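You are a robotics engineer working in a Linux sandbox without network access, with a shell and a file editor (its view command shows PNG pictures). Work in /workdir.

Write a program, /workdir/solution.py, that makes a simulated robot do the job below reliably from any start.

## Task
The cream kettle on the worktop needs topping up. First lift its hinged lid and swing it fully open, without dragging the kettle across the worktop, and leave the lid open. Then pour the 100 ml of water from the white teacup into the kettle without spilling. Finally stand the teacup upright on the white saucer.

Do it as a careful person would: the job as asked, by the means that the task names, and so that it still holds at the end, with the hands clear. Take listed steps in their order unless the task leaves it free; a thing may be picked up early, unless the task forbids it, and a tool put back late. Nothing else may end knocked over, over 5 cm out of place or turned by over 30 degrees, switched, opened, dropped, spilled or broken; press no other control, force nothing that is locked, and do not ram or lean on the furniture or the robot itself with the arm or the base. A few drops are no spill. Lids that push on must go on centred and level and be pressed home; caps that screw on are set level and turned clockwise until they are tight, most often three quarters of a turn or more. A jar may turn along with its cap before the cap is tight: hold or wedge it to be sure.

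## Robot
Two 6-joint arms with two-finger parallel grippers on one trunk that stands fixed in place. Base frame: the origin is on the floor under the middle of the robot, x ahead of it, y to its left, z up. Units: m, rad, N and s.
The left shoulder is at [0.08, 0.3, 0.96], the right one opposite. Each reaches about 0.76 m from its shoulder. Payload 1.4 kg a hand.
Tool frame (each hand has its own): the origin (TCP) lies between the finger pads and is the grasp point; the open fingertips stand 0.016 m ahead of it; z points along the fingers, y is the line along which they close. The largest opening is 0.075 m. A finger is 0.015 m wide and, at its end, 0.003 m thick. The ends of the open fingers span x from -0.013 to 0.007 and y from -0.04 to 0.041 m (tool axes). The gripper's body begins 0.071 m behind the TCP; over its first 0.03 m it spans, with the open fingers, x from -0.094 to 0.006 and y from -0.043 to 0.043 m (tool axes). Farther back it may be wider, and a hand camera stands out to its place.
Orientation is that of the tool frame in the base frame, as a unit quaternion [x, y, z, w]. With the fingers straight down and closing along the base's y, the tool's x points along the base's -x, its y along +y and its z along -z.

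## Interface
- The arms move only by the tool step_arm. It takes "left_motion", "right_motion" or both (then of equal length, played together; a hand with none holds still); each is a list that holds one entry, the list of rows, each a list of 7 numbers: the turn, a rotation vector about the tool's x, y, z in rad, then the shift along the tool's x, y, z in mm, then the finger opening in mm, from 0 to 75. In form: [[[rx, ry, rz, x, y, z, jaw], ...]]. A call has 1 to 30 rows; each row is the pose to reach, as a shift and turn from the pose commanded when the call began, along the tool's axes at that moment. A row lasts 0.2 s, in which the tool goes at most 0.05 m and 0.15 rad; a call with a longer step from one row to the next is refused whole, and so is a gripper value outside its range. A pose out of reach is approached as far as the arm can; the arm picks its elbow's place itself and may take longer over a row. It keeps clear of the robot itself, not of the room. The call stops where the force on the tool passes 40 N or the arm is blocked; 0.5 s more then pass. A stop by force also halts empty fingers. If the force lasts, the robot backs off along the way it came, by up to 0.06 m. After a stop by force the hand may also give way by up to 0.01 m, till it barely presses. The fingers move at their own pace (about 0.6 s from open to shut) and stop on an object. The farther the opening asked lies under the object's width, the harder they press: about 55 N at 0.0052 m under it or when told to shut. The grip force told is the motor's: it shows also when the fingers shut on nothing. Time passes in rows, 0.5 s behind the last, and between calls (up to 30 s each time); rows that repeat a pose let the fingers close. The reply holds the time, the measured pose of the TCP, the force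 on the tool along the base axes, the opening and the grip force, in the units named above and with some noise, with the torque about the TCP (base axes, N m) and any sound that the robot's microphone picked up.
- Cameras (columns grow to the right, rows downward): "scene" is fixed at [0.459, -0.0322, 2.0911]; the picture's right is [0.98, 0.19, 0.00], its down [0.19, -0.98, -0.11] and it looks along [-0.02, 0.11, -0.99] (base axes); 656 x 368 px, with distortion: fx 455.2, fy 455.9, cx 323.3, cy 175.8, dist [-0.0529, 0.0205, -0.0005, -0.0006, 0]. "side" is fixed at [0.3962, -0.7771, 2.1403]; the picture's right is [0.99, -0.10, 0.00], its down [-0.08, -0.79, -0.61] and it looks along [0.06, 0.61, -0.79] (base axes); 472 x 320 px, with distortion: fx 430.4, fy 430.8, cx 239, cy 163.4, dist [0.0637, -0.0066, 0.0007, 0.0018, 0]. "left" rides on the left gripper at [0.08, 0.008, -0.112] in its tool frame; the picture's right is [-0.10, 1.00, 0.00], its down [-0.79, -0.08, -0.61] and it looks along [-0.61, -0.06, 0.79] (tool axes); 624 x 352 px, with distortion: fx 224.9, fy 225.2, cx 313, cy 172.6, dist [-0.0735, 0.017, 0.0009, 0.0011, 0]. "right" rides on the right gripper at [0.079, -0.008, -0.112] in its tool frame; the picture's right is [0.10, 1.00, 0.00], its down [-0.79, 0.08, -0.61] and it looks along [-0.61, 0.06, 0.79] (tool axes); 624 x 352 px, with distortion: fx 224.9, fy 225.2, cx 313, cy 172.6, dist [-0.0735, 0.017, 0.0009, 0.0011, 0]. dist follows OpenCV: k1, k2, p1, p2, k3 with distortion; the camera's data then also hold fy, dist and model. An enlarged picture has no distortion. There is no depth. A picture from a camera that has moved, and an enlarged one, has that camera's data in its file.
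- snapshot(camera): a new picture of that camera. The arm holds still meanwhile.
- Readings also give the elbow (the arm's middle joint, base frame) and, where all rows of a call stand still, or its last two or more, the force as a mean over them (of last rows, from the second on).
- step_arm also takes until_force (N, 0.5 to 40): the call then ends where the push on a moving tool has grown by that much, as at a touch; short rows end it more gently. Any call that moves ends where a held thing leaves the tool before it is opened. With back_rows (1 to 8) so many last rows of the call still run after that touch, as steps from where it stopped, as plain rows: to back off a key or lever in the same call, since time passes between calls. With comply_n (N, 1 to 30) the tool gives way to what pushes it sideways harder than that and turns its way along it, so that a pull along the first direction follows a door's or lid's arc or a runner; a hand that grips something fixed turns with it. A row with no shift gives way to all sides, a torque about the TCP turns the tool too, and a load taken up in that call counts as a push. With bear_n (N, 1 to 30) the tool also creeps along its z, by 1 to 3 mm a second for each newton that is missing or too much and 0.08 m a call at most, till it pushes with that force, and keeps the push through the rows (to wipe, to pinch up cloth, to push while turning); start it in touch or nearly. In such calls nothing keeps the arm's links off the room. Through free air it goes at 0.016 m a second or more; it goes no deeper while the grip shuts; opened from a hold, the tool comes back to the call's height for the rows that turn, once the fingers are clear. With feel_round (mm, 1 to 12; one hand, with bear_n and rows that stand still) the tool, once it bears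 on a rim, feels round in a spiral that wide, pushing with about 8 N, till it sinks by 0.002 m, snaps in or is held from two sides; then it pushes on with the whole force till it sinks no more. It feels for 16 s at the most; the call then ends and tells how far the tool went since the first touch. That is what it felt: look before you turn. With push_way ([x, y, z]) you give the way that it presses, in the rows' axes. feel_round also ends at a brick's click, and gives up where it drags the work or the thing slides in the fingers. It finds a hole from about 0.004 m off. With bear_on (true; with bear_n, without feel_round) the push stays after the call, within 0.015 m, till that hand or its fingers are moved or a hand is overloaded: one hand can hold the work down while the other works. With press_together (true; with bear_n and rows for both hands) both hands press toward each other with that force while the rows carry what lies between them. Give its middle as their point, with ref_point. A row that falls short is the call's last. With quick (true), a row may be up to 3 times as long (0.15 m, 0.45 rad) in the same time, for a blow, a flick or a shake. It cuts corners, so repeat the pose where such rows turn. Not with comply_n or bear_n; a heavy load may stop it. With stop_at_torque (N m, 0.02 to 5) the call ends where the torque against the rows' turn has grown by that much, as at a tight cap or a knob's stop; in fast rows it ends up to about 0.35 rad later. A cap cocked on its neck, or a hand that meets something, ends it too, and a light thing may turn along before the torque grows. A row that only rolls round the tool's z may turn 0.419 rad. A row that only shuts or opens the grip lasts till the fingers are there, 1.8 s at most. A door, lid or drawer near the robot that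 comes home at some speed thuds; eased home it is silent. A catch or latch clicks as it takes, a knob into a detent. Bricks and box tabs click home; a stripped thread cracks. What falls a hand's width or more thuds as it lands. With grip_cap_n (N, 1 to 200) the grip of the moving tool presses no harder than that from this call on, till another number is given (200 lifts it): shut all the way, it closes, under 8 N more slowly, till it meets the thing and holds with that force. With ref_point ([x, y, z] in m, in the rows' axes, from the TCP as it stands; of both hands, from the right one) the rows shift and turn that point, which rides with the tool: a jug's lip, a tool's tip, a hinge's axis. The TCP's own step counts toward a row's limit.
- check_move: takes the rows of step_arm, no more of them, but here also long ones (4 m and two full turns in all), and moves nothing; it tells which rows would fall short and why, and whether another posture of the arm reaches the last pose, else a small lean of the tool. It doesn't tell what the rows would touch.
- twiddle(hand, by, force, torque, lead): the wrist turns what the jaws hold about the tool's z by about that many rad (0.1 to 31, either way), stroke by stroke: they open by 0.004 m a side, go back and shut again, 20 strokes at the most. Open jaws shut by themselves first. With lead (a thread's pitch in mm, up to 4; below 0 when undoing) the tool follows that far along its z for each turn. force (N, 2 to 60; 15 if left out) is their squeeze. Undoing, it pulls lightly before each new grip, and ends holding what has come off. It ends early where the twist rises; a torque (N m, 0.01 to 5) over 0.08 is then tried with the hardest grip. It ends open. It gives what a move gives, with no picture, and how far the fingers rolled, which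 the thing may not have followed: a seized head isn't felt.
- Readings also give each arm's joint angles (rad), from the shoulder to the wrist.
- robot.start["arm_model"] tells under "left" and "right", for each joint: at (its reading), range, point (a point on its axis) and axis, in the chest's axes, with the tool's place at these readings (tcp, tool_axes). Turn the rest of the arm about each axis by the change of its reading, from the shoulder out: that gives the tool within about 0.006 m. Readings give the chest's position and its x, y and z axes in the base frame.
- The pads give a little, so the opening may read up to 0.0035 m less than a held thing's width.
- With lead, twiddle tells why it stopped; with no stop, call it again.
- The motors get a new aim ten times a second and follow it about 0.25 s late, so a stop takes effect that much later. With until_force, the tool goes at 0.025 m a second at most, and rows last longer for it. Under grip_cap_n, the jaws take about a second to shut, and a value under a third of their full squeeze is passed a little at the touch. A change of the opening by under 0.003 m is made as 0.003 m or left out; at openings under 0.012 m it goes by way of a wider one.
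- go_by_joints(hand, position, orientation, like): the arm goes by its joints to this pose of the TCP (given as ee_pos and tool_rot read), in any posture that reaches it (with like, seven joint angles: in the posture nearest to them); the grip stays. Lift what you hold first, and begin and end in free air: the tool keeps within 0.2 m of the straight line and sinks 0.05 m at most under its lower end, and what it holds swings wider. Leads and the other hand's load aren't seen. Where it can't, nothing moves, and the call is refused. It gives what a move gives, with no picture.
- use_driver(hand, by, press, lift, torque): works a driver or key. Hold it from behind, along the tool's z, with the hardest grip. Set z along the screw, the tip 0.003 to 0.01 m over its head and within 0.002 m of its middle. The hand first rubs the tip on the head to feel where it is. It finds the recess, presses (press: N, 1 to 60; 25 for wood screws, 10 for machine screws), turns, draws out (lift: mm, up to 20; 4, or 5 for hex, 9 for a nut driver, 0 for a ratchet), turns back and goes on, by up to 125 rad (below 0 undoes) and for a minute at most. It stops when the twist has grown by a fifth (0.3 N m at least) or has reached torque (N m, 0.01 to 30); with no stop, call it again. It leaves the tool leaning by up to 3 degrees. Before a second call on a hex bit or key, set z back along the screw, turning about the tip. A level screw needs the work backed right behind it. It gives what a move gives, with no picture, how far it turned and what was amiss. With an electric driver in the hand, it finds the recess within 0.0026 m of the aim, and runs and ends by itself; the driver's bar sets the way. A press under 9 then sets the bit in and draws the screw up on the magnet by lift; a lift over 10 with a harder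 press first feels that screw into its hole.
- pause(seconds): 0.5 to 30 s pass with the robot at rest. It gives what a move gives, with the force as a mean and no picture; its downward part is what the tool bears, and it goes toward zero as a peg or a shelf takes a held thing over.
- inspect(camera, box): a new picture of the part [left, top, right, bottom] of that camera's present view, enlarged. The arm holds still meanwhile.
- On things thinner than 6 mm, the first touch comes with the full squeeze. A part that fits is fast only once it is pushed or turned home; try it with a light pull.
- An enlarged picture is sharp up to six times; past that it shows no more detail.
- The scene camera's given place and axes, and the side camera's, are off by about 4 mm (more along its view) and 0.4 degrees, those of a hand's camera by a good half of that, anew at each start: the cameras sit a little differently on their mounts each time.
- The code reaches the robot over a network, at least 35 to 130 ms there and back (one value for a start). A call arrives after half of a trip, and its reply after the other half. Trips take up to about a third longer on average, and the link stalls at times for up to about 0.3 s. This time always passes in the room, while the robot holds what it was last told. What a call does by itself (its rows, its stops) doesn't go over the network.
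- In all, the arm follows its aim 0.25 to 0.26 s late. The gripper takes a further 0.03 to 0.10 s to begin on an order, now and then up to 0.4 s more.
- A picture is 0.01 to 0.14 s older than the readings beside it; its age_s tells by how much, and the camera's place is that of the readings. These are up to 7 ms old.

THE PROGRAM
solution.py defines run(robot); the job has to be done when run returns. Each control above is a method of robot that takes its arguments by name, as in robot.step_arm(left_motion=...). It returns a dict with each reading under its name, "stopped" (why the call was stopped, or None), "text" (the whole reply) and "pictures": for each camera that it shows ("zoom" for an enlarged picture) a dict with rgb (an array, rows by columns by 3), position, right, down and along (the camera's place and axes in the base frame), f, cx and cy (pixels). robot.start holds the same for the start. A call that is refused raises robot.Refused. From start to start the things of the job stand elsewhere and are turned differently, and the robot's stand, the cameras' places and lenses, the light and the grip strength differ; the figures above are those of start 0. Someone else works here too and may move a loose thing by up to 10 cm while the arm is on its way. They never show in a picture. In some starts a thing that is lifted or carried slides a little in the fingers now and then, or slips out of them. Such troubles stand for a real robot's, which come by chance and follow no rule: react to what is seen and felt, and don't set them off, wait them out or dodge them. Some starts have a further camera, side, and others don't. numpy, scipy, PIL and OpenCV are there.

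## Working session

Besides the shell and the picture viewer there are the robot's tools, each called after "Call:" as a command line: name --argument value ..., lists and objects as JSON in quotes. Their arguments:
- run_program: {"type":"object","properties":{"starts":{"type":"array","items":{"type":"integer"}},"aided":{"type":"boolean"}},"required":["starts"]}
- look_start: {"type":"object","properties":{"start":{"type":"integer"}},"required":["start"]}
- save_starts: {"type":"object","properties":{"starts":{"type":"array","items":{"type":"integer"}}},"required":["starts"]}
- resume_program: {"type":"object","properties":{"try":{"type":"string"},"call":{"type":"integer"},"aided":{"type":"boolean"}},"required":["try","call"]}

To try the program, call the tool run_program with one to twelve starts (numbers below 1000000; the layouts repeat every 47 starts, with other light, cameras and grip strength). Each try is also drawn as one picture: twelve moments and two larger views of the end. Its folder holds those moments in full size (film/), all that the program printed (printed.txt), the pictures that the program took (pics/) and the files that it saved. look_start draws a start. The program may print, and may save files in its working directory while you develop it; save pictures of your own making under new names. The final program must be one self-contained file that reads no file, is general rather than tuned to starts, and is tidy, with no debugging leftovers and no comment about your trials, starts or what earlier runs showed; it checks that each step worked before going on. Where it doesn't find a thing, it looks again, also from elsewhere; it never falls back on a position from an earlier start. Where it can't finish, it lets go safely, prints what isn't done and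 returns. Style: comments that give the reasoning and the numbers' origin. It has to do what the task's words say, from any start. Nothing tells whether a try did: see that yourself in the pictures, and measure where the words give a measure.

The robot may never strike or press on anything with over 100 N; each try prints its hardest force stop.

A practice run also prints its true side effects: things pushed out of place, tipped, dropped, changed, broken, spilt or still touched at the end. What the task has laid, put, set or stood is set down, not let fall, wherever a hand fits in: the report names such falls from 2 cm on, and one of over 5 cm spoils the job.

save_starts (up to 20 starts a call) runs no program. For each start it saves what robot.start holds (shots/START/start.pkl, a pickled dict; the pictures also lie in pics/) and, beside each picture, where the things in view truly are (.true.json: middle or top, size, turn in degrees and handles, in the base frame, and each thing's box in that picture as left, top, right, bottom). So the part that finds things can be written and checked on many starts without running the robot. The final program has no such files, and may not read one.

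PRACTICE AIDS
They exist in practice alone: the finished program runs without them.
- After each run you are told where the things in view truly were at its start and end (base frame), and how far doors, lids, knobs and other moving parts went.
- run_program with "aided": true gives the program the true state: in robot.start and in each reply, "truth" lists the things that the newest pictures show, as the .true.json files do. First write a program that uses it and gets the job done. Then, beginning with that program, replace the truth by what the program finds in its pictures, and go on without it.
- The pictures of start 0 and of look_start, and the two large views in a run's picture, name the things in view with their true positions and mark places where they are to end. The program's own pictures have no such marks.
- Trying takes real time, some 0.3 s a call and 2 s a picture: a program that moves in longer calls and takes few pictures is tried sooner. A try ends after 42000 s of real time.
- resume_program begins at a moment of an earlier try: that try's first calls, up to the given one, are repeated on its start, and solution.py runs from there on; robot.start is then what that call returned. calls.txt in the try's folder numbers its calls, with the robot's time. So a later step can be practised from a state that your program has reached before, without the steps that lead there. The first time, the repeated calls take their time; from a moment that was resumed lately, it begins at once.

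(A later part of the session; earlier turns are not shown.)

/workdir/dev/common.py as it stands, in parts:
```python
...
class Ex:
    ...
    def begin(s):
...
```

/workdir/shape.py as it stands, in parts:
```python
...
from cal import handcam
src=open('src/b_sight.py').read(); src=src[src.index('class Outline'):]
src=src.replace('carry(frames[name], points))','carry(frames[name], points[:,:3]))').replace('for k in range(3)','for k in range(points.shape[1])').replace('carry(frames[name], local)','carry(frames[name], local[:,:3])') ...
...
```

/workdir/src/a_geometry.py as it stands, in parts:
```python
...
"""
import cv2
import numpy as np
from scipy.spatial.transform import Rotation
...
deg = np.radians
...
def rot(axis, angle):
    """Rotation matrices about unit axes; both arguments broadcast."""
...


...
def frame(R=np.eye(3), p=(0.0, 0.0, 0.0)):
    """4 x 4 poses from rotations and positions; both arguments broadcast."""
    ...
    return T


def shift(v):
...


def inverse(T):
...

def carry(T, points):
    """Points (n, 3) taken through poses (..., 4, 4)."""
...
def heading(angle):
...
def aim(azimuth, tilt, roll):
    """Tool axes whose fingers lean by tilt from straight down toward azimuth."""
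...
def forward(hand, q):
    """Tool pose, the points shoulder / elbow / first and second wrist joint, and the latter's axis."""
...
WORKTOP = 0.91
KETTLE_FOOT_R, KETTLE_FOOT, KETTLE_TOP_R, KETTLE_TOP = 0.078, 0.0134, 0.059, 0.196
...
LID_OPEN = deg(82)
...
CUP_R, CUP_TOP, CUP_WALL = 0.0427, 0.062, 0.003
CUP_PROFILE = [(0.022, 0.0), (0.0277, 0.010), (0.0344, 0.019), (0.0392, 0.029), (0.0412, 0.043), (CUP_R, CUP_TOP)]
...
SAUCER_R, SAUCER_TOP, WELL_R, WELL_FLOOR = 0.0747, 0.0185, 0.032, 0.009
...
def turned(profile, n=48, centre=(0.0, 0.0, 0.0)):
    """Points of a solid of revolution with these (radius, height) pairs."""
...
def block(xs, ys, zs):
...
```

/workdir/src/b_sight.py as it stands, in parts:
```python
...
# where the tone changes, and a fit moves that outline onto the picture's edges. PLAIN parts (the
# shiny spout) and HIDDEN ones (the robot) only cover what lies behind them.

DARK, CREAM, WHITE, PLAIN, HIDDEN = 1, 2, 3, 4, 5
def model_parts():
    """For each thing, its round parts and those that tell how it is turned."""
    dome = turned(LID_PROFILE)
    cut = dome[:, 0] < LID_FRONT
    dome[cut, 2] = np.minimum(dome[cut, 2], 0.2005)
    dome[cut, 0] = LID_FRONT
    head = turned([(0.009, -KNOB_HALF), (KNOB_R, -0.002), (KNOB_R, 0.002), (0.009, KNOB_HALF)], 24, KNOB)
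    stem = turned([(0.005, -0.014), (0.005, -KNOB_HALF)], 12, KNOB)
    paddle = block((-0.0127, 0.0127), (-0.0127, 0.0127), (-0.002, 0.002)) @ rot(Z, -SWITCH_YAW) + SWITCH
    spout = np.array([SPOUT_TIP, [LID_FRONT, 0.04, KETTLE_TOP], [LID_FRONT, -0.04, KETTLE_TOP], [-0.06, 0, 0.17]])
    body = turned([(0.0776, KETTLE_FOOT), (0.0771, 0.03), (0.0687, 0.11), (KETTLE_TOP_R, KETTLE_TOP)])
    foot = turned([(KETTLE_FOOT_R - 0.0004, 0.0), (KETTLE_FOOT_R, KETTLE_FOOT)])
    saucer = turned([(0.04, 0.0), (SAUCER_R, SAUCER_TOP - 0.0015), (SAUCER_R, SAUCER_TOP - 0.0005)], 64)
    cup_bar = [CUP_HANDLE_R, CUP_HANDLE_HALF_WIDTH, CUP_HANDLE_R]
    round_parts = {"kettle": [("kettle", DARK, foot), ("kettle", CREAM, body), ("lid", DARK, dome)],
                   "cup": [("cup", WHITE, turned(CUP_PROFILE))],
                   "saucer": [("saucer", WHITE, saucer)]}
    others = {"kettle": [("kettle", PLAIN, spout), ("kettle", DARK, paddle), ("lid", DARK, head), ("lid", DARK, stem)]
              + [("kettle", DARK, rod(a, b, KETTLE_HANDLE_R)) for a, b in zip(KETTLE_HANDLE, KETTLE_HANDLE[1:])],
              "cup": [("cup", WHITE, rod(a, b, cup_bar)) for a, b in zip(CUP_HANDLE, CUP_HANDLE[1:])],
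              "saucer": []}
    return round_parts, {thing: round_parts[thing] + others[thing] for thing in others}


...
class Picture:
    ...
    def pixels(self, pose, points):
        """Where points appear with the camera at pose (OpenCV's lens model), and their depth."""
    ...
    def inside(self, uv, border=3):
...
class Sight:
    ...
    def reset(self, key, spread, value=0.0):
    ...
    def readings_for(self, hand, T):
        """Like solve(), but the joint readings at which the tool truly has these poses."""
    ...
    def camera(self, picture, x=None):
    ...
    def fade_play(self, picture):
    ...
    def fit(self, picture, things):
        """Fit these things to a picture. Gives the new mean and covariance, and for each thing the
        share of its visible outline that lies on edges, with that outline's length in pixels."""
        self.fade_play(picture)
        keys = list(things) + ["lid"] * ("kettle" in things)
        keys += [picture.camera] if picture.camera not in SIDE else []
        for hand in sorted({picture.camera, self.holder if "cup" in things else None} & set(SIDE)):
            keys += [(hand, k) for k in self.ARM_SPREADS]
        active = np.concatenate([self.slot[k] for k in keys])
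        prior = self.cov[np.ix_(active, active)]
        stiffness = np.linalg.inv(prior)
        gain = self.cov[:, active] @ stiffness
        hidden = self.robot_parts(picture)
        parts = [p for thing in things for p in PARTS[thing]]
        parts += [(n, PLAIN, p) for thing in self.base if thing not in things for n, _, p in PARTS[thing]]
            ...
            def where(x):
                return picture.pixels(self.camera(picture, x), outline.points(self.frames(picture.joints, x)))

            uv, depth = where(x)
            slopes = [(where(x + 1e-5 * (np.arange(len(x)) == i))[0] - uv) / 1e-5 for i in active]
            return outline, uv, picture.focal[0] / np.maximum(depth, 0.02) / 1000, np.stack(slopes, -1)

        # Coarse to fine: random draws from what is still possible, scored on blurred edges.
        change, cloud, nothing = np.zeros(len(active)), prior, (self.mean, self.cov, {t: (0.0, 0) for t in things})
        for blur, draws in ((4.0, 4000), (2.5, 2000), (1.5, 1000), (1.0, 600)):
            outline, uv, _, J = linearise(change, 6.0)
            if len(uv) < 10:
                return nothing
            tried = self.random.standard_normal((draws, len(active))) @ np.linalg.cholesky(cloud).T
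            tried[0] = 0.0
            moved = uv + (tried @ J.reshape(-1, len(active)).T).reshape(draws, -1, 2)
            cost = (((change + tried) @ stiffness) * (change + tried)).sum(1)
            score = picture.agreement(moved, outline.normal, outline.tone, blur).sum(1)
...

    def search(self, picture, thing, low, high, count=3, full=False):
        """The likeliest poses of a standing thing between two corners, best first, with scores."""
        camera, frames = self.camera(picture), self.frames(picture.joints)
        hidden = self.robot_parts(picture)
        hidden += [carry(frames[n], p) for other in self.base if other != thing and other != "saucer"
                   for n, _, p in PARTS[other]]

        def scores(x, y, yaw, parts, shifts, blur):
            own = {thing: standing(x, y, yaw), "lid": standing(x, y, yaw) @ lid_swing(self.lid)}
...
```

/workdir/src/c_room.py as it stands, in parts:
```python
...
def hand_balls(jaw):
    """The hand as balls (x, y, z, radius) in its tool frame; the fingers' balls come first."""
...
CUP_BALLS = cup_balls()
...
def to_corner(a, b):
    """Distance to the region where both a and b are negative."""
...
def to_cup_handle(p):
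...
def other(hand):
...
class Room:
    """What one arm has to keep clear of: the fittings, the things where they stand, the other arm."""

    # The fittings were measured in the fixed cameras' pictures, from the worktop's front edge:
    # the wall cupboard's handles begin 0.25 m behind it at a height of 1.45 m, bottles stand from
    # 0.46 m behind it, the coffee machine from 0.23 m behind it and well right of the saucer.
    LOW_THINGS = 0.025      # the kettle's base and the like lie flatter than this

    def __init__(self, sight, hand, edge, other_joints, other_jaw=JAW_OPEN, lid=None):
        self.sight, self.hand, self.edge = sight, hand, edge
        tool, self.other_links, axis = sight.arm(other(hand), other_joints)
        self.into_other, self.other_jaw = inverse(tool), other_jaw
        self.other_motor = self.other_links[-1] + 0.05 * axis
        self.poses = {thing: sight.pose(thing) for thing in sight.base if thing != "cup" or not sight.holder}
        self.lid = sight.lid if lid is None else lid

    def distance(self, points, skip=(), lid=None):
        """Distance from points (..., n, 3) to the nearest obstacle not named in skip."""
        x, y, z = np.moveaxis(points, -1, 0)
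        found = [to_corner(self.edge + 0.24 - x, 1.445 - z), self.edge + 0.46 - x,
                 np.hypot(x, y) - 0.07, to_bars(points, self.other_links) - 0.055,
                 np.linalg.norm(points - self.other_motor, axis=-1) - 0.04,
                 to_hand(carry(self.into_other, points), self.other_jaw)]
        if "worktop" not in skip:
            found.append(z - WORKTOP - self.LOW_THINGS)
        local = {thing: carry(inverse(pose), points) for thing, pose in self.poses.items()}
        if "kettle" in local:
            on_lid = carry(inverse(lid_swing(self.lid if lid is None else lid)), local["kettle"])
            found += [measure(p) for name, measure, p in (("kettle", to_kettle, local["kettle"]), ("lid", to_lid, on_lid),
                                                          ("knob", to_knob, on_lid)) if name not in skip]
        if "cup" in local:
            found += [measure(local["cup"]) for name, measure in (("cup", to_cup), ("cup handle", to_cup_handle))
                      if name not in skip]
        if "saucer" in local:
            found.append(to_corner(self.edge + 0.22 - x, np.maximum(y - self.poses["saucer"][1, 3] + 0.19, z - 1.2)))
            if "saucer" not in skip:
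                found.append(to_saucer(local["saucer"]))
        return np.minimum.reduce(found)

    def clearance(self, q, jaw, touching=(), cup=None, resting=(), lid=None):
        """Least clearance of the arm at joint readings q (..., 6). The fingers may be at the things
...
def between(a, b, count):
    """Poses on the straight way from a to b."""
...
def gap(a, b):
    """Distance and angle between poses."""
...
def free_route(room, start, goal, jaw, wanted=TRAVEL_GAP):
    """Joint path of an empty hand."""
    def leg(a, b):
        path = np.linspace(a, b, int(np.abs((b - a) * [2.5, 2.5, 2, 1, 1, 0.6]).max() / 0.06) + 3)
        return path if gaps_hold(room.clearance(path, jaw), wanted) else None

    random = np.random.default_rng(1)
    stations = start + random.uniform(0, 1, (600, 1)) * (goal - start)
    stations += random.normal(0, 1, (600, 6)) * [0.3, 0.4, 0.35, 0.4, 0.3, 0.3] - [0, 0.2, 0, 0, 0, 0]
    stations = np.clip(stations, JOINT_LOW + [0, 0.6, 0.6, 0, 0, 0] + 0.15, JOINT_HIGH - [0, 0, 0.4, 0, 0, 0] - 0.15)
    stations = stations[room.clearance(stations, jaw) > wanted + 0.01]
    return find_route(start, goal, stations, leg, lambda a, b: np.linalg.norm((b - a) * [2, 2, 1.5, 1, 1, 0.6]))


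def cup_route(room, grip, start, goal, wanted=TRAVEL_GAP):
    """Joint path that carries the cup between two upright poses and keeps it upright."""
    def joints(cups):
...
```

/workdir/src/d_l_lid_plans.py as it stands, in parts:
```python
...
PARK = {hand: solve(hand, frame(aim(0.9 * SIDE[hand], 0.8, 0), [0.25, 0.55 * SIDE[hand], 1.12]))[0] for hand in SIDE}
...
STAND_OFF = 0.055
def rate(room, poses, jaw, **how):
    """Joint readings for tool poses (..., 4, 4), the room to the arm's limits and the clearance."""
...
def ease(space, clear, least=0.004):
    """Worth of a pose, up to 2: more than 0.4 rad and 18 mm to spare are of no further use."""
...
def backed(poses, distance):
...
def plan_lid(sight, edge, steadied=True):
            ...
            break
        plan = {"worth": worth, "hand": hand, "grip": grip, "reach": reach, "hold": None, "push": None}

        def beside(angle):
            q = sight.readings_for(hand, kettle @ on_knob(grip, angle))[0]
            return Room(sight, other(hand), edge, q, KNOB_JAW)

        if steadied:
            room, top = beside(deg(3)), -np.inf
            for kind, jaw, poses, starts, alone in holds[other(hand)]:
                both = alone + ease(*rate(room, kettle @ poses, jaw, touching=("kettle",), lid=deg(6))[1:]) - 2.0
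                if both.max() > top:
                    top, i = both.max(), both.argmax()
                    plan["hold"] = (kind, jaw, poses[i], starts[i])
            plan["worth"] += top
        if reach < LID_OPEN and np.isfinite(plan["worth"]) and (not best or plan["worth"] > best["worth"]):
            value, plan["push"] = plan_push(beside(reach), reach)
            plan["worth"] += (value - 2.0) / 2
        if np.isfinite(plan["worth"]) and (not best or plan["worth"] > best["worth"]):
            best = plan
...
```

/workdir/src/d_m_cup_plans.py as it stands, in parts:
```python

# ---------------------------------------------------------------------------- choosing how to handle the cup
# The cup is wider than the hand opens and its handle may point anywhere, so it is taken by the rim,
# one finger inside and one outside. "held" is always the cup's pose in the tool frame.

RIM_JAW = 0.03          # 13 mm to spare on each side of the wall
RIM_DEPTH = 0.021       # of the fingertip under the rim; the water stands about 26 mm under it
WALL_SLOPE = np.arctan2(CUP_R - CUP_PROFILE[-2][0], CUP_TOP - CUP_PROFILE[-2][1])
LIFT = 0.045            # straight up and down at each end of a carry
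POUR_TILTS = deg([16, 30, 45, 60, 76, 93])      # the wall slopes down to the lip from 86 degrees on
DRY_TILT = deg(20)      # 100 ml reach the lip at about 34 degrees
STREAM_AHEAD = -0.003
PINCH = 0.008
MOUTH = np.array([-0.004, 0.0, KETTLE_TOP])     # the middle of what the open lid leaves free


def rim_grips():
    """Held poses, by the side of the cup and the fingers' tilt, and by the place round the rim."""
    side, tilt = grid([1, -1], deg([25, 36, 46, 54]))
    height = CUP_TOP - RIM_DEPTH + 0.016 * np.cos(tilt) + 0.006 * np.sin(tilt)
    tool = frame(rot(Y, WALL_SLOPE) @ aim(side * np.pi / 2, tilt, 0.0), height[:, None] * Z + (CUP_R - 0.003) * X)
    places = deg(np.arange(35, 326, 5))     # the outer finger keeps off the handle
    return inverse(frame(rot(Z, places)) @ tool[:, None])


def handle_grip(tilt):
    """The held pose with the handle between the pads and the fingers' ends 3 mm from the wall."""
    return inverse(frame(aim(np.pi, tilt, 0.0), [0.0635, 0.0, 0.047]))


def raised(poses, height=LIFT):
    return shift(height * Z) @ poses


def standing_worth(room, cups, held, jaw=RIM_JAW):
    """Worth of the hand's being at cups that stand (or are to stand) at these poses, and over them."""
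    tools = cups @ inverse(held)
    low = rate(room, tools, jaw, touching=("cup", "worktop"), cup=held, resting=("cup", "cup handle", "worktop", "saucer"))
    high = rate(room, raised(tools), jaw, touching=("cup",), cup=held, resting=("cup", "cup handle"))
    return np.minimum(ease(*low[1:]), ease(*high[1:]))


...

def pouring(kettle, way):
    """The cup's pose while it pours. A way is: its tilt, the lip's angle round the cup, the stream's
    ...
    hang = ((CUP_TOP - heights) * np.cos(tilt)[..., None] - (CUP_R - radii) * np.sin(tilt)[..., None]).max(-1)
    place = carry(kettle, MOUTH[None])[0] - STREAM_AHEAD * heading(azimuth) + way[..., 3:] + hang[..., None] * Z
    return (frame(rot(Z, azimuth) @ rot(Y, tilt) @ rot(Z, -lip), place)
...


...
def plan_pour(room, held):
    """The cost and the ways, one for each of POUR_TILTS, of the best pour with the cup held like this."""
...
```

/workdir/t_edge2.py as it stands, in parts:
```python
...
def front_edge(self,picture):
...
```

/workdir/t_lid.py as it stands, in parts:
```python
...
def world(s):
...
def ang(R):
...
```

```bash
cd /workdir && python - <<'EOF'
def sub(path,*pairs):
    s=open(path).read()
    for a,b in pairs:
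        assert s.count(a)==1,(path,a,s.count(a))
        s=s.replace(a,b)
    open(path,'w').write(s)
open('ed.py','w').write('''def sub(path,*pairs):
    s=open(path).read()
    for a,b in pairs:
        assert s.count(a)==1,(path,a,s.count(a))
        s=s.replace(a,b)
    open(path,'w').write(s)
''')
sub('src/b_sight.py',
('''    others = {"kettle": [("kettle", PLAIN, spout), ("kettle", DARK, paddle), ("lid", DARK, head), ("lid", DARK, stem)]
''','''    mouth = turned([(0.052, KETTLE_TOP + 0.0005)])
    others = {"kettle": [("kettle", PLAIN, spout), ("kettle", PLAIN, mouth), ("kettle", DARK, paddle),
                         ("lid", DARK, head), ("lid", DARK, stem)]
'''),
('''# shiny spout) and HIDDEN ones''','''# shiny spout and inside) and HIDDEN ones'''),
('''        self.fade_play(picture)
        keys = list(things) + ["lid"] * ("kettle" in things)
        keys += [picture.camera] if picture.camera not in SIDE else []
''','''        self.fade_play(picture)
        named = list(things) + ["lid"] * ("kettle" in things)
        keys = named + [picture.camera] * (picture.camera not in SIDE)
'''),
('''(self.mean, self.cov, {t: (0.0, 0) for t in things})''','''(self.mean, self.cov, {t: (0.0, 0) for t in named})'''),
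('''                   for t in things}
''','''                   for t in named}
'''),
('''    def search(self, picture''','''    def front_edge(self, picture):
        """x of the worktop's front edge: the first line across a view from above on the way from the
        things to the robot. The worktop's grain makes steps of up to 2 Lab units, the edge 9 or more."""
        nearest = min(self.pose(thing)[0, 3] for thing in self.base)
        xs, ys = np.arange(nearest, nearest - 0.4, -0.002), np.arange(-0.3, 0.3, 0.005)
        uv = picture.pixels(self.camera(picture), block(xs, ys, (WORKTOP,)))[0].reshape(len(xs), len(ys), 2)
        lab = cv2.blur(picture.at(picture.lab, uv), (5, 1))
        steps = np.median(np.linalg.norm(lab[4:] - lab[:-4], axis=-1) * picture.inside(uv[4:]), axis=1)
        first = np.argmax(steps > 4.0)
        return xs[2 + first + np.argmax(steps[first:first + 4])] if steps[first] > 4.0 else None

    def search(self, picture'''))
sub('src/c_room.py',
('''    # The fittings were measured in the fixed cameras' pictures, from the worktop's front edge:
    # the wall cupboard's handles begin 0.25 m behind it at a height of 1.45 m, bottles stand from
    # 0.46 m behind it, the coffee machine from 0.23 m behind it and well right of the saucer.
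    LOW_THINGS = 0.025      # the kettle's base and the like lie flatter than this
''','''    # The fittings were measured in the fixed cameras' pictures, from the worktop's front edge:
    # the wall cupboard's handles begin 0.25 m behind it at a height of 1.45 m, bottles stand from
    # 0.46 m behind it, the kettle's base (23 mm high) from 0.19 m behind it on the right, and the
    # coffee machine from 0.23 m behind it and well right of the saucer.
'''),
('''        if "worktop" not in skip:
            found.append(z - WORKTOP - self.LOW_THINGS)
''','''        if "worktop" not in skip:
            found.append(to_corner(self.edge - 0.015 - x, z - WORKTOP))
        if "base" not in skip:
            found.append(to_corner(np.maximum(self.edge + 0.18 - x, y + 0.12), z - WORKTOP - 0.025))
'''),
('''    random = np.random.default_rng(1)
    line = between(start, goal, 800)
    stations = frame(rot(Z, random.normal(0, 0.4, 800)) @ line[:, :3, :3],
                     line[:, :3, 3] + random.normal(0, 1, (800, 3)) * [0.08, 0.08, 0.07] + [-0.03, 0, 0.05])
''','''    # The stations' headings follow the joints, since the shorter way round may be past the wrist's end.
    random = np.random.default_rng(1)
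    swept = forward(room.hand, np.linspace(*joints(np.array([start, goal]))[0], 800))[0] @ grip
    yaws = np.arctan2(swept[:, 1, 0] - swept[:, 0, 1], swept[:, 0, 0] + swept[:, 1, 1])
    places = np.linspace(start[:3, 3], goal[:3, 3], 800) + [-0.03, 0, 0.05]
    stations = frame(rot(Z, yaws + random.normal(0, 0.4, 800)), places + random.normal(0, 1, (800, 3)) * [0.08, 0.08, 0.07])
'''))
sub('src/d_l_lid_plans.py',
('''            room, top = beside(deg(3)), -np.inf
            for kind, jaw, poses, starts, alone in holds[other(hand)]:
                both = alone + ease(*rate(room, kettle @ poses, jaw, touching=("kettle",), lid=deg(6))[1:]) - 2.0
''','''            rooms, top = [beside(angle) for angle in (0.0, reach / 2, reach)], -np.inf
            for kind, jaw, poses, starts, alone in holds[other(hand)]:
                both = alone - 2.0 + np.min([ease(*rate(room, kettle @ poses, jaw, touching=("kettle",), lid=deg(6))[1:])
                                             for room in rooms], 0)
'''))
s=open('src/d_m_cup_plans.py').read()
head='''

# ---------------------------------------------------------------------------- choosing how to handle the cup
# The cup is wider than the hand opens. It pours well only when held by its handle, which may point
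# anywhere, so it is first turned or moved by the rim, one finger inside and one outside, where that
# is needed. "held" is always the cup's pose in the tool frame.

RIM_JAW, CUP_HANDLE_JAW = 0.03, 0.036       # 12 mm or more to spare on each side
RIM_DEPTH = 0.021       # of the fingertip under the rim; the water stands about 26 mm under it
WALL_SLOPE = np.arctan2(CUP_R - CUP_PROFILE[-2][0], CUP_TOP - CUP_PROFILE[-2][1])
LIFT = 0.045            # straight up and down at each end of a carry
TURNS = deg(np.arange(0, 360, 15))
EXTRA_MOVE = 2.0        # the price of setting the cup down on the way, in the units of ease()
POUR_TILTS = deg([16, 30, 45, 60, 76, 93])      # the wall slopes down to the lip from 86 degrees on
DRY_TILT = deg(20)      # 100 ml reach the lip at about 34 degrees
MOUTH = np.array([-0.004, 0.0, KETTLE_TOP])     # the middle of what the open lid leaves free
PINCH = 0.008

# The tool's pose in the cup's frame and the pose it comes from, the opening on the way, the least
# and most that the shut jaws should read, the steps of TURNS round the cup at which it may be used.
Grip = namedtuple("Grip", "tool start jaw width places price")


def raised(poses, height=LIFT):
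    return shift(height * Z) @ poses


def rim_grip(side, tilt):
    height = CUP_TOP - RIM_DEPTH + 0.016 * np.cos(tilt) + 0.006 * np.sin(tilt)
    tool = frame(rot(Y, WALL_SLOPE) @ aim(side * np.pi / 2, tilt, 0.0), [CUP_R - 0.003, 0.0, height])
    balls = hand_balls(RIM_JAW)
    spare = (to_cup_handle(carry(frame(rot(Z, TURNS)) @ tool, balls[:, :3])) - balls[:, 3]).min(-1)
    return Grip(tool, raised(tool), RIM_JAW, (0.001, 0.012), np.flatnonzero(spare > 0.012), 0.3)


def handle_grip(tilt, price):
    """The handle lies between the pads, and the fingers end 3 mm from the wall."""
    tool = frame(aim(np.pi, tilt, 0.0), [0.0635, 0.0, 0.047])
    return Grip(tool, backed(tool, STAND_OFF), CUP_HANDLE_JAW, (0.007, 0.015), np.array([0]), price)


# Flatter fingers reach farther over the kettle. Beyond 59 degrees the hand's camera would meet the
# worktop, so the flattest grip works only where it hangs over the front edge.
POURING_GRIPS = [handle_grip(deg(48), 0.0), handle_grip(deg(59), 0.0), handle_grip(deg(75), 0.3)]
CUP_GRIPS = POURING_GRIPS + [rim_grip(side, deg(tilt)) for side in (1, -1) for tilt in (26, 40, 52)]


def standing_cost(room, cups, tool, grip):
    """Cost of the hand's being at the pose tool on cups that stand at these poses, of coming there and
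    of lifting them."""
    worth = np.full(cups.shape[:-2], 2.0)
    for pose in (tool, raised(tool), tool @ inverse(grip.tool) @ grip.start):
        alive = np.isfinite(worth)
        worth[alive] = np.minimum(worth[alive], ease(*rate(room, cups[alive] @ pose, grip.jaw)[1:]))
    return 2.0 - worth


class CupPlan:
    """The cheapest chains of picks and set-downs, by value iteration over places and headings.
    The first place is where the cup stands or was taken from, the second the saucer."""

    def __init__(self, sight, edge, cup, pour_costs=None):
        self.rooms = {hand: Room(sight, hand, edge, PARK[other(hand)]) for hand in SIDE}
        for room in self.rooms.values():
            room.poses.pop("cup", None)
        # Free places lie well on the worktop, in front of what stands at its back and short of the sink.
        feet = block(edge + np.array([0.065, 0.1, 0.14, 0.18, 0.22]), np.arange(-0.3, 0.31, 0.05), (WORKTOP,))
        feet = np.r_[[cup[:3, 3], well(sight)], feet]
        stands = frame(rot(Z, np.arctan2(cup[1, 0], cup[0, 0]) + TURNS), feet[:, None])
        spare = room.distance(carry(stands, CUP_BALLS[:, :3]), ("worktop",)) - CUP_BALLS[:, 3]
        crowding = np.where(spare.min(-1) > 0.022, 12 * np.maximum(0.045 - spare.min(-1), 0), np.inf)
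        crowding[1] = 0.0
        keep = np.isfinite(crowding).any(1) | (np.arange(len(feet)) == 0)
        self.stands, self.crowding = stands[keep], crowding[keep]
        self.ways = [(hand, kind, standing_cost(self.rooms[hand], self.stands, grip.tool, grip))
                     for hand in SIDE for kind, grip in enumerate(CUP_GRIPS)]
        self.cost = np.full(self.crowding.shape, np.inf)
        self.cost[1] = 0.0
        onward = self.iterate({}, self.crowding)
        if pour_costs:
            # The full cup stays off the saucer; a pour also pays for the way on from it to the saucer.
            self.cost[:] = self.crowding[1] = np.inf
            self.iterate({key: cost + onward[key + (0,)] for key, cost in pour_costs.items()}, self.crowding)

    def iterate(self, endings, crowding):
        """Fills cost, the price of the rest of the job from each stand, and picks, the ways to begin."""
        onward = {}
        for _ in range(3):
            self.picks = []
            for hand, kind, at in self.ways:
                for place in CUP_GRIPS[kind].places:
                    here, ending = np.roll(at, -place, 1), endings.get((hand, kind), np.inf)
                    rest = onward[hand, kind, place] = min(ending, EXTRA_MOVE + (here + crowding + self.cost).min())
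                    total = here + CUP_GRIPS[kind].price + rest
                    self.cost = np.minimum(self.cost, total)
                    self.picks += [(total[0, 0], hand, kind, place, rest == ending)] * bool(total[0, 0] < np.inf)
        self.picks.sort()
        return onward

    def set_downs(self, hand, grip, held, now):
        """Where to stand the held cup, best first; of two equal places the nearer one."""
        total = standing_cost(self.rooms[hand], self.stands, inverse(held), grip) + self.crowding + self.cost
        distance, angle = gap(self.stands, now)
        total += 2.0 * distance + 0.1 * angle
        order = np.argsort(total, axis=None)[:np.isfinite(total).sum()]
        return self.stands.reshape(-1, 4, 4)[order]


def well(sight):
    return sight.pose("saucer")[:3, 3] + WELL_FLOOR * Z


'''
s=head+s[s.index('def pouring('):]
s=s.replace('''place = carry(kettle, MOUTH[None])[0] - STREAM_AHEAD * heading(azimuth) + way[..., 3:] + hang[..., None] * Z''','''# The first drops run back along the cup's wall, so the lip is set a little beyond the middle.
    place = carry(kettle, MOUTH[None])[0] + 0.004 * heading(azimuth) + way[..., 3:] + hang[..., None] * Z''')
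open('src/d_m_cup_plans.py','w').write(s)
sub('src/a_geometry.py',('import cv2\n','from collections import namedtuple\n\nimport cv2\n'))
EOF
cat > t_cup.py <<'EOF'
from t_lid import *
for s in [int(a) for a in sys.argv[1:]] or range(47):
    S,edge=world(s); S.reset('lid',1e-3,LID_OPEN); K=S.pose('kettle'); t=time.time(); C=S.pose('cup')
    pc={}
    for h in SIDE:
        room=Room(S,h,edge,PARK[other(h)]); del room.poses['cup']
        for k,g in enumerate(POURING_GRIPS): pc[h,k]=plan_pour(room,inverse(g.tool))[0]
    out='%2d'%s; full=True; t1=time.time()-t; t=time.time()
    for n in range(6):
        P=CupPlan(S,edge,C,pc if full else None)
        if not P.picks: out+=' NONE'; break
        c,h,k,pl,fin=P.picks[0]; g=CUP_GRIPS[k]; held=inverse(frame(rot(Z,TURNS[pl]))@g.tool); out+=' | %.1f %s%d'%(c,h[0],k); now=raised(C)
        if fin and full:
            full=False; out+=' POUR %.1f'%pc[h,k]; w=plan_pour(P.rooms[h],held)[1]; now=pouring(K,w[0])
            if cup_route(P.rooms[h],held,raised(C),now) is None: out+=' NOROUTE'
            P=CupPlan(S,edge,C)
        C=P.set_downs(h,g,held,now)[0]; out+=' >%.2f,%.2f'%(C[0,3]-edge,C[1,3])
        if cup_route(P.rooms[h],held,now,raised(C)) is None: out+=' NOROUTE'
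        if C[2,3]>WORKTOP+.005: out+=' S'; break
    print(out,'%.0f+%.0fs'%(t1,time.time()-t),flush=True)
EOF
export OMP_NUM_THREADS=1 OPENBLAS_NUM_THREADS=1; python -c "
from lib import *
for g in CUP_GRIPS: print(g.places)"; (timeout 560 python t_cup.py $(seq 0 23) > /tmp/a.txt & timeout 560 python t_cup.py $(seq 24 46) > /tmp/b.txt; wait); cat /tmp/a.txt /tmp/b.txt
```

```text
[0]
[0]
[0]
[ 2  3  4  5  6  7  8  9 10 11 12 13 14 15 16 17 18 19 20]
[ 2  3  4  5  6  7  8  9 10 11 12 13 14 15 16 17 18 19 20]
[ 3  4  5  6  7  8  9 10 11 12 13 14 15 16 17 18 19 20]
[ 4  5  6  7  8  9 10 11 12 13 14 15 16 17 18 19 20 21 22]
[ 4  5  6  7  8  9 10 11 12 13 14 15 16 17 18 19 20 21 22]
[ 4  5  6  7  8  9 10 11 12 13 14 15 16 17 18 19 20 21]
 0 | 4.9 l8 >0.07,0.30 | 2.6 l1 POUR 0.6 >0.14,-0.17 NOROUTE S 6+5s
 1 | 2.9 l1 POUR 0.7 >0.09,-0.25 S 7+4s
 2 | 5.9 l7 >0.07,0.10 | 3.6 r2 POUR 1.0 NOROUTE >0.15,-0.36 S 13+8s
 3 | 5.1 l7 >0.23,0.36 | 3.0 l1 POUR 0.9 >0.09,-0.27 S 7+6s
 4 | 5.0 r1 POUR 2.8 >0.13,-0.35 NOROUTE S 5+5s
 5 | 5.2 l8 >0.14,0.20 | 2.9 l2 POUR 0.6 >0.08,-0.33 NOROUTE S 6+6s
 6 | 6.3 l5 >0.14,0.15 | 4.0 r2 POUR 1.6 NOROUTE >0.06,-0.17 NOROUTE S 2+6s
 7 | 3.1 l2 POUR 0.6 >0.09,-0.18 NOROUTE S 5+5s
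 8 | 5.2 l5 >0.10,0.25 | 3.0 r1 POUR 0.9 >0.10,-0.39 S 6+7s
 9 | 5.3 l8 >0.10,0.20 | 3.0 r2 POUR 0.7 >0.11,-0.23 S 7+4s
10 | 5.1 l8 >0.07,0.15 | 2.8 r2 POUR 0.5 NOROUTE >0.14,-0.33 S 8+7s
11 | 4.9 l4 >0.14,0.20 | 2.6 r1 POUR 0.6 >0.14,-0.30 S 8+5s
12 | 6.0 r8 >0.07,-0.05 | 3.7 r2 POUR 1.4 NOROUTE >0.11,-0.35 S 3+7s
13 | 7.3 l4 >0.19,0.38 | 5.2 l4 >0.07,-0.00 NOROUTE | 2.8 r2 POUR 0.5 >0.10,-0.14 S 10+7s
14 | 5.7 l4 >0.10,0.25 | 3.4 r2 POUR 0.9 NOROUTE >0.10,-0.20 S 5+7s
15 | 6.4 l5 >0.10,0.25 | 4.1 r2 POUR 1.6 NOROUTE >0.15,-0.28 S 10+7s
16 | 5.3 l8 >0.06,0.27 | 3.0 l2 POUR 0.7 >0.06,-0.29 NOROUTE S 7+5s
17 | 5.0 l1 POUR 0.8 >0.07,-0.05 | 2.0 r0 >0.10,-0.35 S 7+5s
18 | 5.1 l0 >0.10,0.30 | 3.1 r2 POUR 0.8 NOROUTE >0.11,-0.24 S 5+6s
19 | 6.5 l4 >0.10,0.20 | 4.2 r2 POUR 1.9 NOROUTE >0.09,-0.44 S 2+7s
20 | 5.4 l8 >0.07,0.20 | 3.1 r2 POUR 0.7 >0.12,-0.14 S 6+5s
21 | 5.6 l4 >0.10,0.25 | 3.3 l2 POUR 1.0 >0.10,-0.21 S 3+5s
22 | 5.2 l8 >0.14,0.25 | 2.9 r2 POUR 0.5 NOROUTE >0.08,-0.26 S 7+7s
23 | 3.4 l2 POUR 0.7 NOROUTE >0.07,-0.32 S 4+5s
24 | 5.0 l6 >0.06,0.24 | 2.7 r1 POUR 0.7 NOROUTE >0.09,-0.29 S 8+6s
25 | 5.4 l1 POUR 1.2 >0.07,-0.20 NOROUTE | 2.0 r1 >0.08,-0.38 S 10+6s
26 | 4.9 l4 >0.07,0.30 | 2.6 l1 POUR 0.6 >0.09,-0.20 S 8+5s
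27 | 3.2 l1 POUR 1.1 >0.07,-0.12 S 7+4s
28 | 5.2 l5 >0.07,0.10 | 2.9 r1 POUR 0.7 >0.09,-0.34 S 7+5s
29 | 3.4 l1 POUR 1.3 >0.12,-0.14 S 5+4s
30 | 5.1 l7 >0.14,0.20 | 2.8 l2 POUR 0.5 >0.11,-0.26 NOROUTE S 7+6s
31 | 7.0 l4 >0.14,0.20 | 4.7 l2 POUR 2.4 >0.12,-0.15 NOROUTE S 5+7s
32 | 6.2 l8 >0.10,0.25 | 3.9 l2 POUR 1.6 >0.11,-0.16 NOROUTE S 4+5s
33 | 4.6 l0 >0.10,0.25 | 2.6 r1 POUR 0.6 >0.14,-0.36 S 7+5s
34 | 4.9 l0 >0.14,0.20 | 2.9 l2 POUR 0.6 >0.07,-0.33 S 5+4s
35 | 5.9 l8 >0.14,0.15 | 3.6 l2 POUR 0.7 >0.08,-0.37 NOROUTE S 8+6s
36 | 5.2 l5 >0.07,0.05 | 2.9 r2 POUR 0.6 >0.11,-0.25 S 6+5s
37 | 12.6 l5 >0.07,0.15 | 10.3 l2 POUR 5.8 >0.14,-0.00 NOROUTE | 2.0 r0 >0.11,-0.38 S 2+8s
38 | 5.8 l7 >0.07,0.10 | 3.5 l2 POUR 0.6 >0.08,-0.37 NOROUTE S 13+6s
39 | 5.3 l8 >0.10,0.30 | 3.2 l2 POUR 0.7 >0.12,-0.18 NOROUTE S 3+7s
40 | 6.2 l3 >0.10,0.25 | 3.9 l2 POUR 1.6 >0.12,-0.24 NOROUTE S 2+6s
41 | 5.2 l5 >0.07,0.25 | 2.9 l1 POUR 0.9 >0.07,-0.27 S 7+4s
42 | 5.3 l1 POUR 1.1 >0.10,-0.05 | 2.0 r0 >0.15,-0.35 S 7+6s
43 | 7.4 l5 >0.06,0.25 | 5.2 l8 >0.06,0.25 | 2.8 r2 POUR 0.5 NOROUTE >0.12,-0.27 S 8+7s
44 | 6.6 r0 >0.08,0.20 | 4.6 r2 POUR 1.9 >0.16,-0.37 NOROUTE S 6+6s
45 | 5.6 l5 >0.07,0.05 | 3.3 r2 POUR 0.8 >0.15,-0.30 NOROUTE S 6+6s
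46 | 5.1 l7 >0.10,0.30 | 2.8 l2 POUR 0.5 >0.10,-0.20 S 5+5s
```

```bash
cd /workdir && cat > t_tmp.py <<'EOF'
from t_lid import *
np.set_printoptions(precision=3,suppress=True,linewidth=170)
for s,h,k in ((0,'left',1),(10,'right',2),(24,'right',1),(25,'left',1),(5,'left',2)):
    S,edge=world(s); S.reset('lid',1e-3,LID_OPEN); K=S.pose('kettle')
    room=Room(S,h,edge,PARK[other(h)]); del room.poses['cup']; held=inverse(POURING_GRIPS[k].tool)
    w=plan_pour(room,held)[1]; print(s,K[:2,3],np.degrees(np.arctan2(K[1,0],K[0,0])),w[0]*[57.3,57.3,57.3,1,1,1])
    A=pouring(K,w[0]); q,sp=S.readings_for(h,A@inverse(held)); print(q,sp,room.clearance(q,CUP_WALL,cup=held),ang(A@inverse(held)))
    for d in ([0,0,.03],[-.03,0,0],[0,.03,0],[0,-.03,0]):
        B=between(A,shift(3*np.array(d))@A,7); q,sp=S.readings_for(h,B@inverse(held)); print(d,sp,room.clearance(q,CUP_WALL,cup=held))
EOF
python t_tmp.py
```

```text
0 [0.602 0.137] -71.0 [ 16.001  90.007 250.018   0.      0.      0.016]
[ 0.237  0.279  1.06   0.751  1.616 -0.297] 0.5700165220419118 0.016842002431095297 [-11, 60, 18]
[0, 0, 0.03] [ 0.57   0.447  0.295  0.079 -0.291 -0.39  -0.491] [0.017 0.032 0.033 0.035 0.04  0.045 0.05 ]
[-0.03, 0, 0] [0.57  0.653 0.728 0.794 0.828 0.827 0.824] [0.017 0.017 0.017 0.017 0.017 0.018 0.023]
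[0, 0.03, 0] [0.57  0.59  0.606 0.617 0.625 0.628 0.628] [0.017 0.017 0.019 0.026 0.034 0.043 0.052]
[0, -0.03, 0] [0.57  0.546 0.516 0.481 0.44  0.392 0.335] [ 0.017  0.017  0.009 -0.005 -0.008 -0.007 -0.007]
10 [ 0.563 -0.075] 147.0 [ 16.001 270.02  150.011   0.      0.      0.016]
[ 0.072  0.335  1.176  0.453  0.708 -0.593] 0.6727465941685659 0.016842002431095297 [56, 76, -17]
[0, 0, 0.03] [ 0.673  0.589  0.478  0.346  0.172 -0.251 -0.342] [0.017 0.032 0.042 0.044 0.049 0.055 0.053]
[-0.03, 0, 0] [0.673 0.675 0.678 0.681 0.684 0.687 0.691] [ 0.017  0.017  0.017  0.009 -0.003 -0.007 -0.006]
[0, 0.03, 0] [0.673 0.686 0.682 0.675 0.663 0.646 0.626] [ 0.017  0.017  0.017  0.017  0.014  0.007 -0.004]
[0, -0.03, 0] [0.673 0.64  0.607 0.574 0.542 0.51  0.479] [0.017 0.017 0.017 0.02  0.028 0.037 0.046]
24 [ 0.599 -0.06 ] 117.0 [ 16.001 270.02  130.01   -0.011  -0.005   0.016]
[ 0.268  0.42   0.856  0.828  1.34  -0.457] 0.36568460481100085 0.016842002431095075 [31, 60, -18]
[0, 0, 0.03] [ 0.366  0.198 -0.106 -0.331 -0.426 -0.525 -0.627] [0.017 0.032 0.04  0.039 0.038 0.038 0.039]
[-0.03, 0, 0] [0.366 0.477 0.572 0.655 0.729 0.795 0.82 ] [0.017 0.017 0.017 0.017 0.017 0.014 0.01 ]
[0, 0.03, 0] [ 0.366  0.333  0.292  0.242  0.179  0.097 -0.024] [ 0.017  0.017  0.017  0.005 -0.007 -0.007 -0.006]
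[0, -0.03, 0] [0.366 0.392 0.413 0.428 0.438 0.442 0.442] [0.017 0.017 0.017 0.019 0.025 0.036 0.048]
25 [ 0.576 -0.056] -164.0 [ 16.001  60.004 190.014  -0.018   0.012   0.016]
[ 0.469  0.487  0.907  0.578  1.307 -0.371] 0.41725720589545123 0.016769191344259308 [-43, 68, 15]
[0, 0, 0.03] [ 0.417  0.28   0.088 -0.277 -0.365 -0.456 -0.55 ] [0.017 0.031 0.028 0.028 0.026 0.023 0.021]
[-0.03, 0, 0] [0.417 0.524 0.616 0.697 0.77  0.836 0.896] [ 0.017  0.017  0.004 -0.006 -0.006 -0.009 -0.008]
[0, 0.03, 0] [0.417 0.469 0.513 0.551 0.584 0.611 0.634] [0.017 0.017 0.017 0.017 0.022 0.032 0.042]
[0, -0.03, 0] [ 0.417  0.357  0.284  0.195  0.074 -0.165 -0.298] [ 0.017  0.016  0.003 -0.006 -0.014 -0.014 -0.014]
5 [ 0.653 -0.025] -127.00000000000001 [ 16.001  90.007 230.017  -0.011   0.006   0.016]
[ 0.366  0.541  0.912  0.377  1.32  -0.354] 0.42229777234790333 0.016842002431095297 [-36, 76, 17]
[0, 0, 0.03] [ 0.422  0.295  0.124 -0.26  -0.343 -0.429 -0.518] [0.017 0.032 0.041 0.042 0.042 0.043 0.043]
[-0.03, 0, 0] [0.422 0.538 0.637 0.725 0.804 0.876 0.942] [ 0.017  0.017  0.017  0.017  0.009  0.002 -0.002]
[0, 0.03, 0] [0.422 0.466 0.502 0.534 0.56  0.582 0.6  ] [0.017 0.017 0.018 0.022 0.031 0.042 0.054]
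[0, -0.03, 0] [ 0.422  0.372  0.312  0.239  0.147  0.017 -0.26 ] [ 0.017  0.017  0.017  0.009 -0.003 -0.007 -0.006]
```

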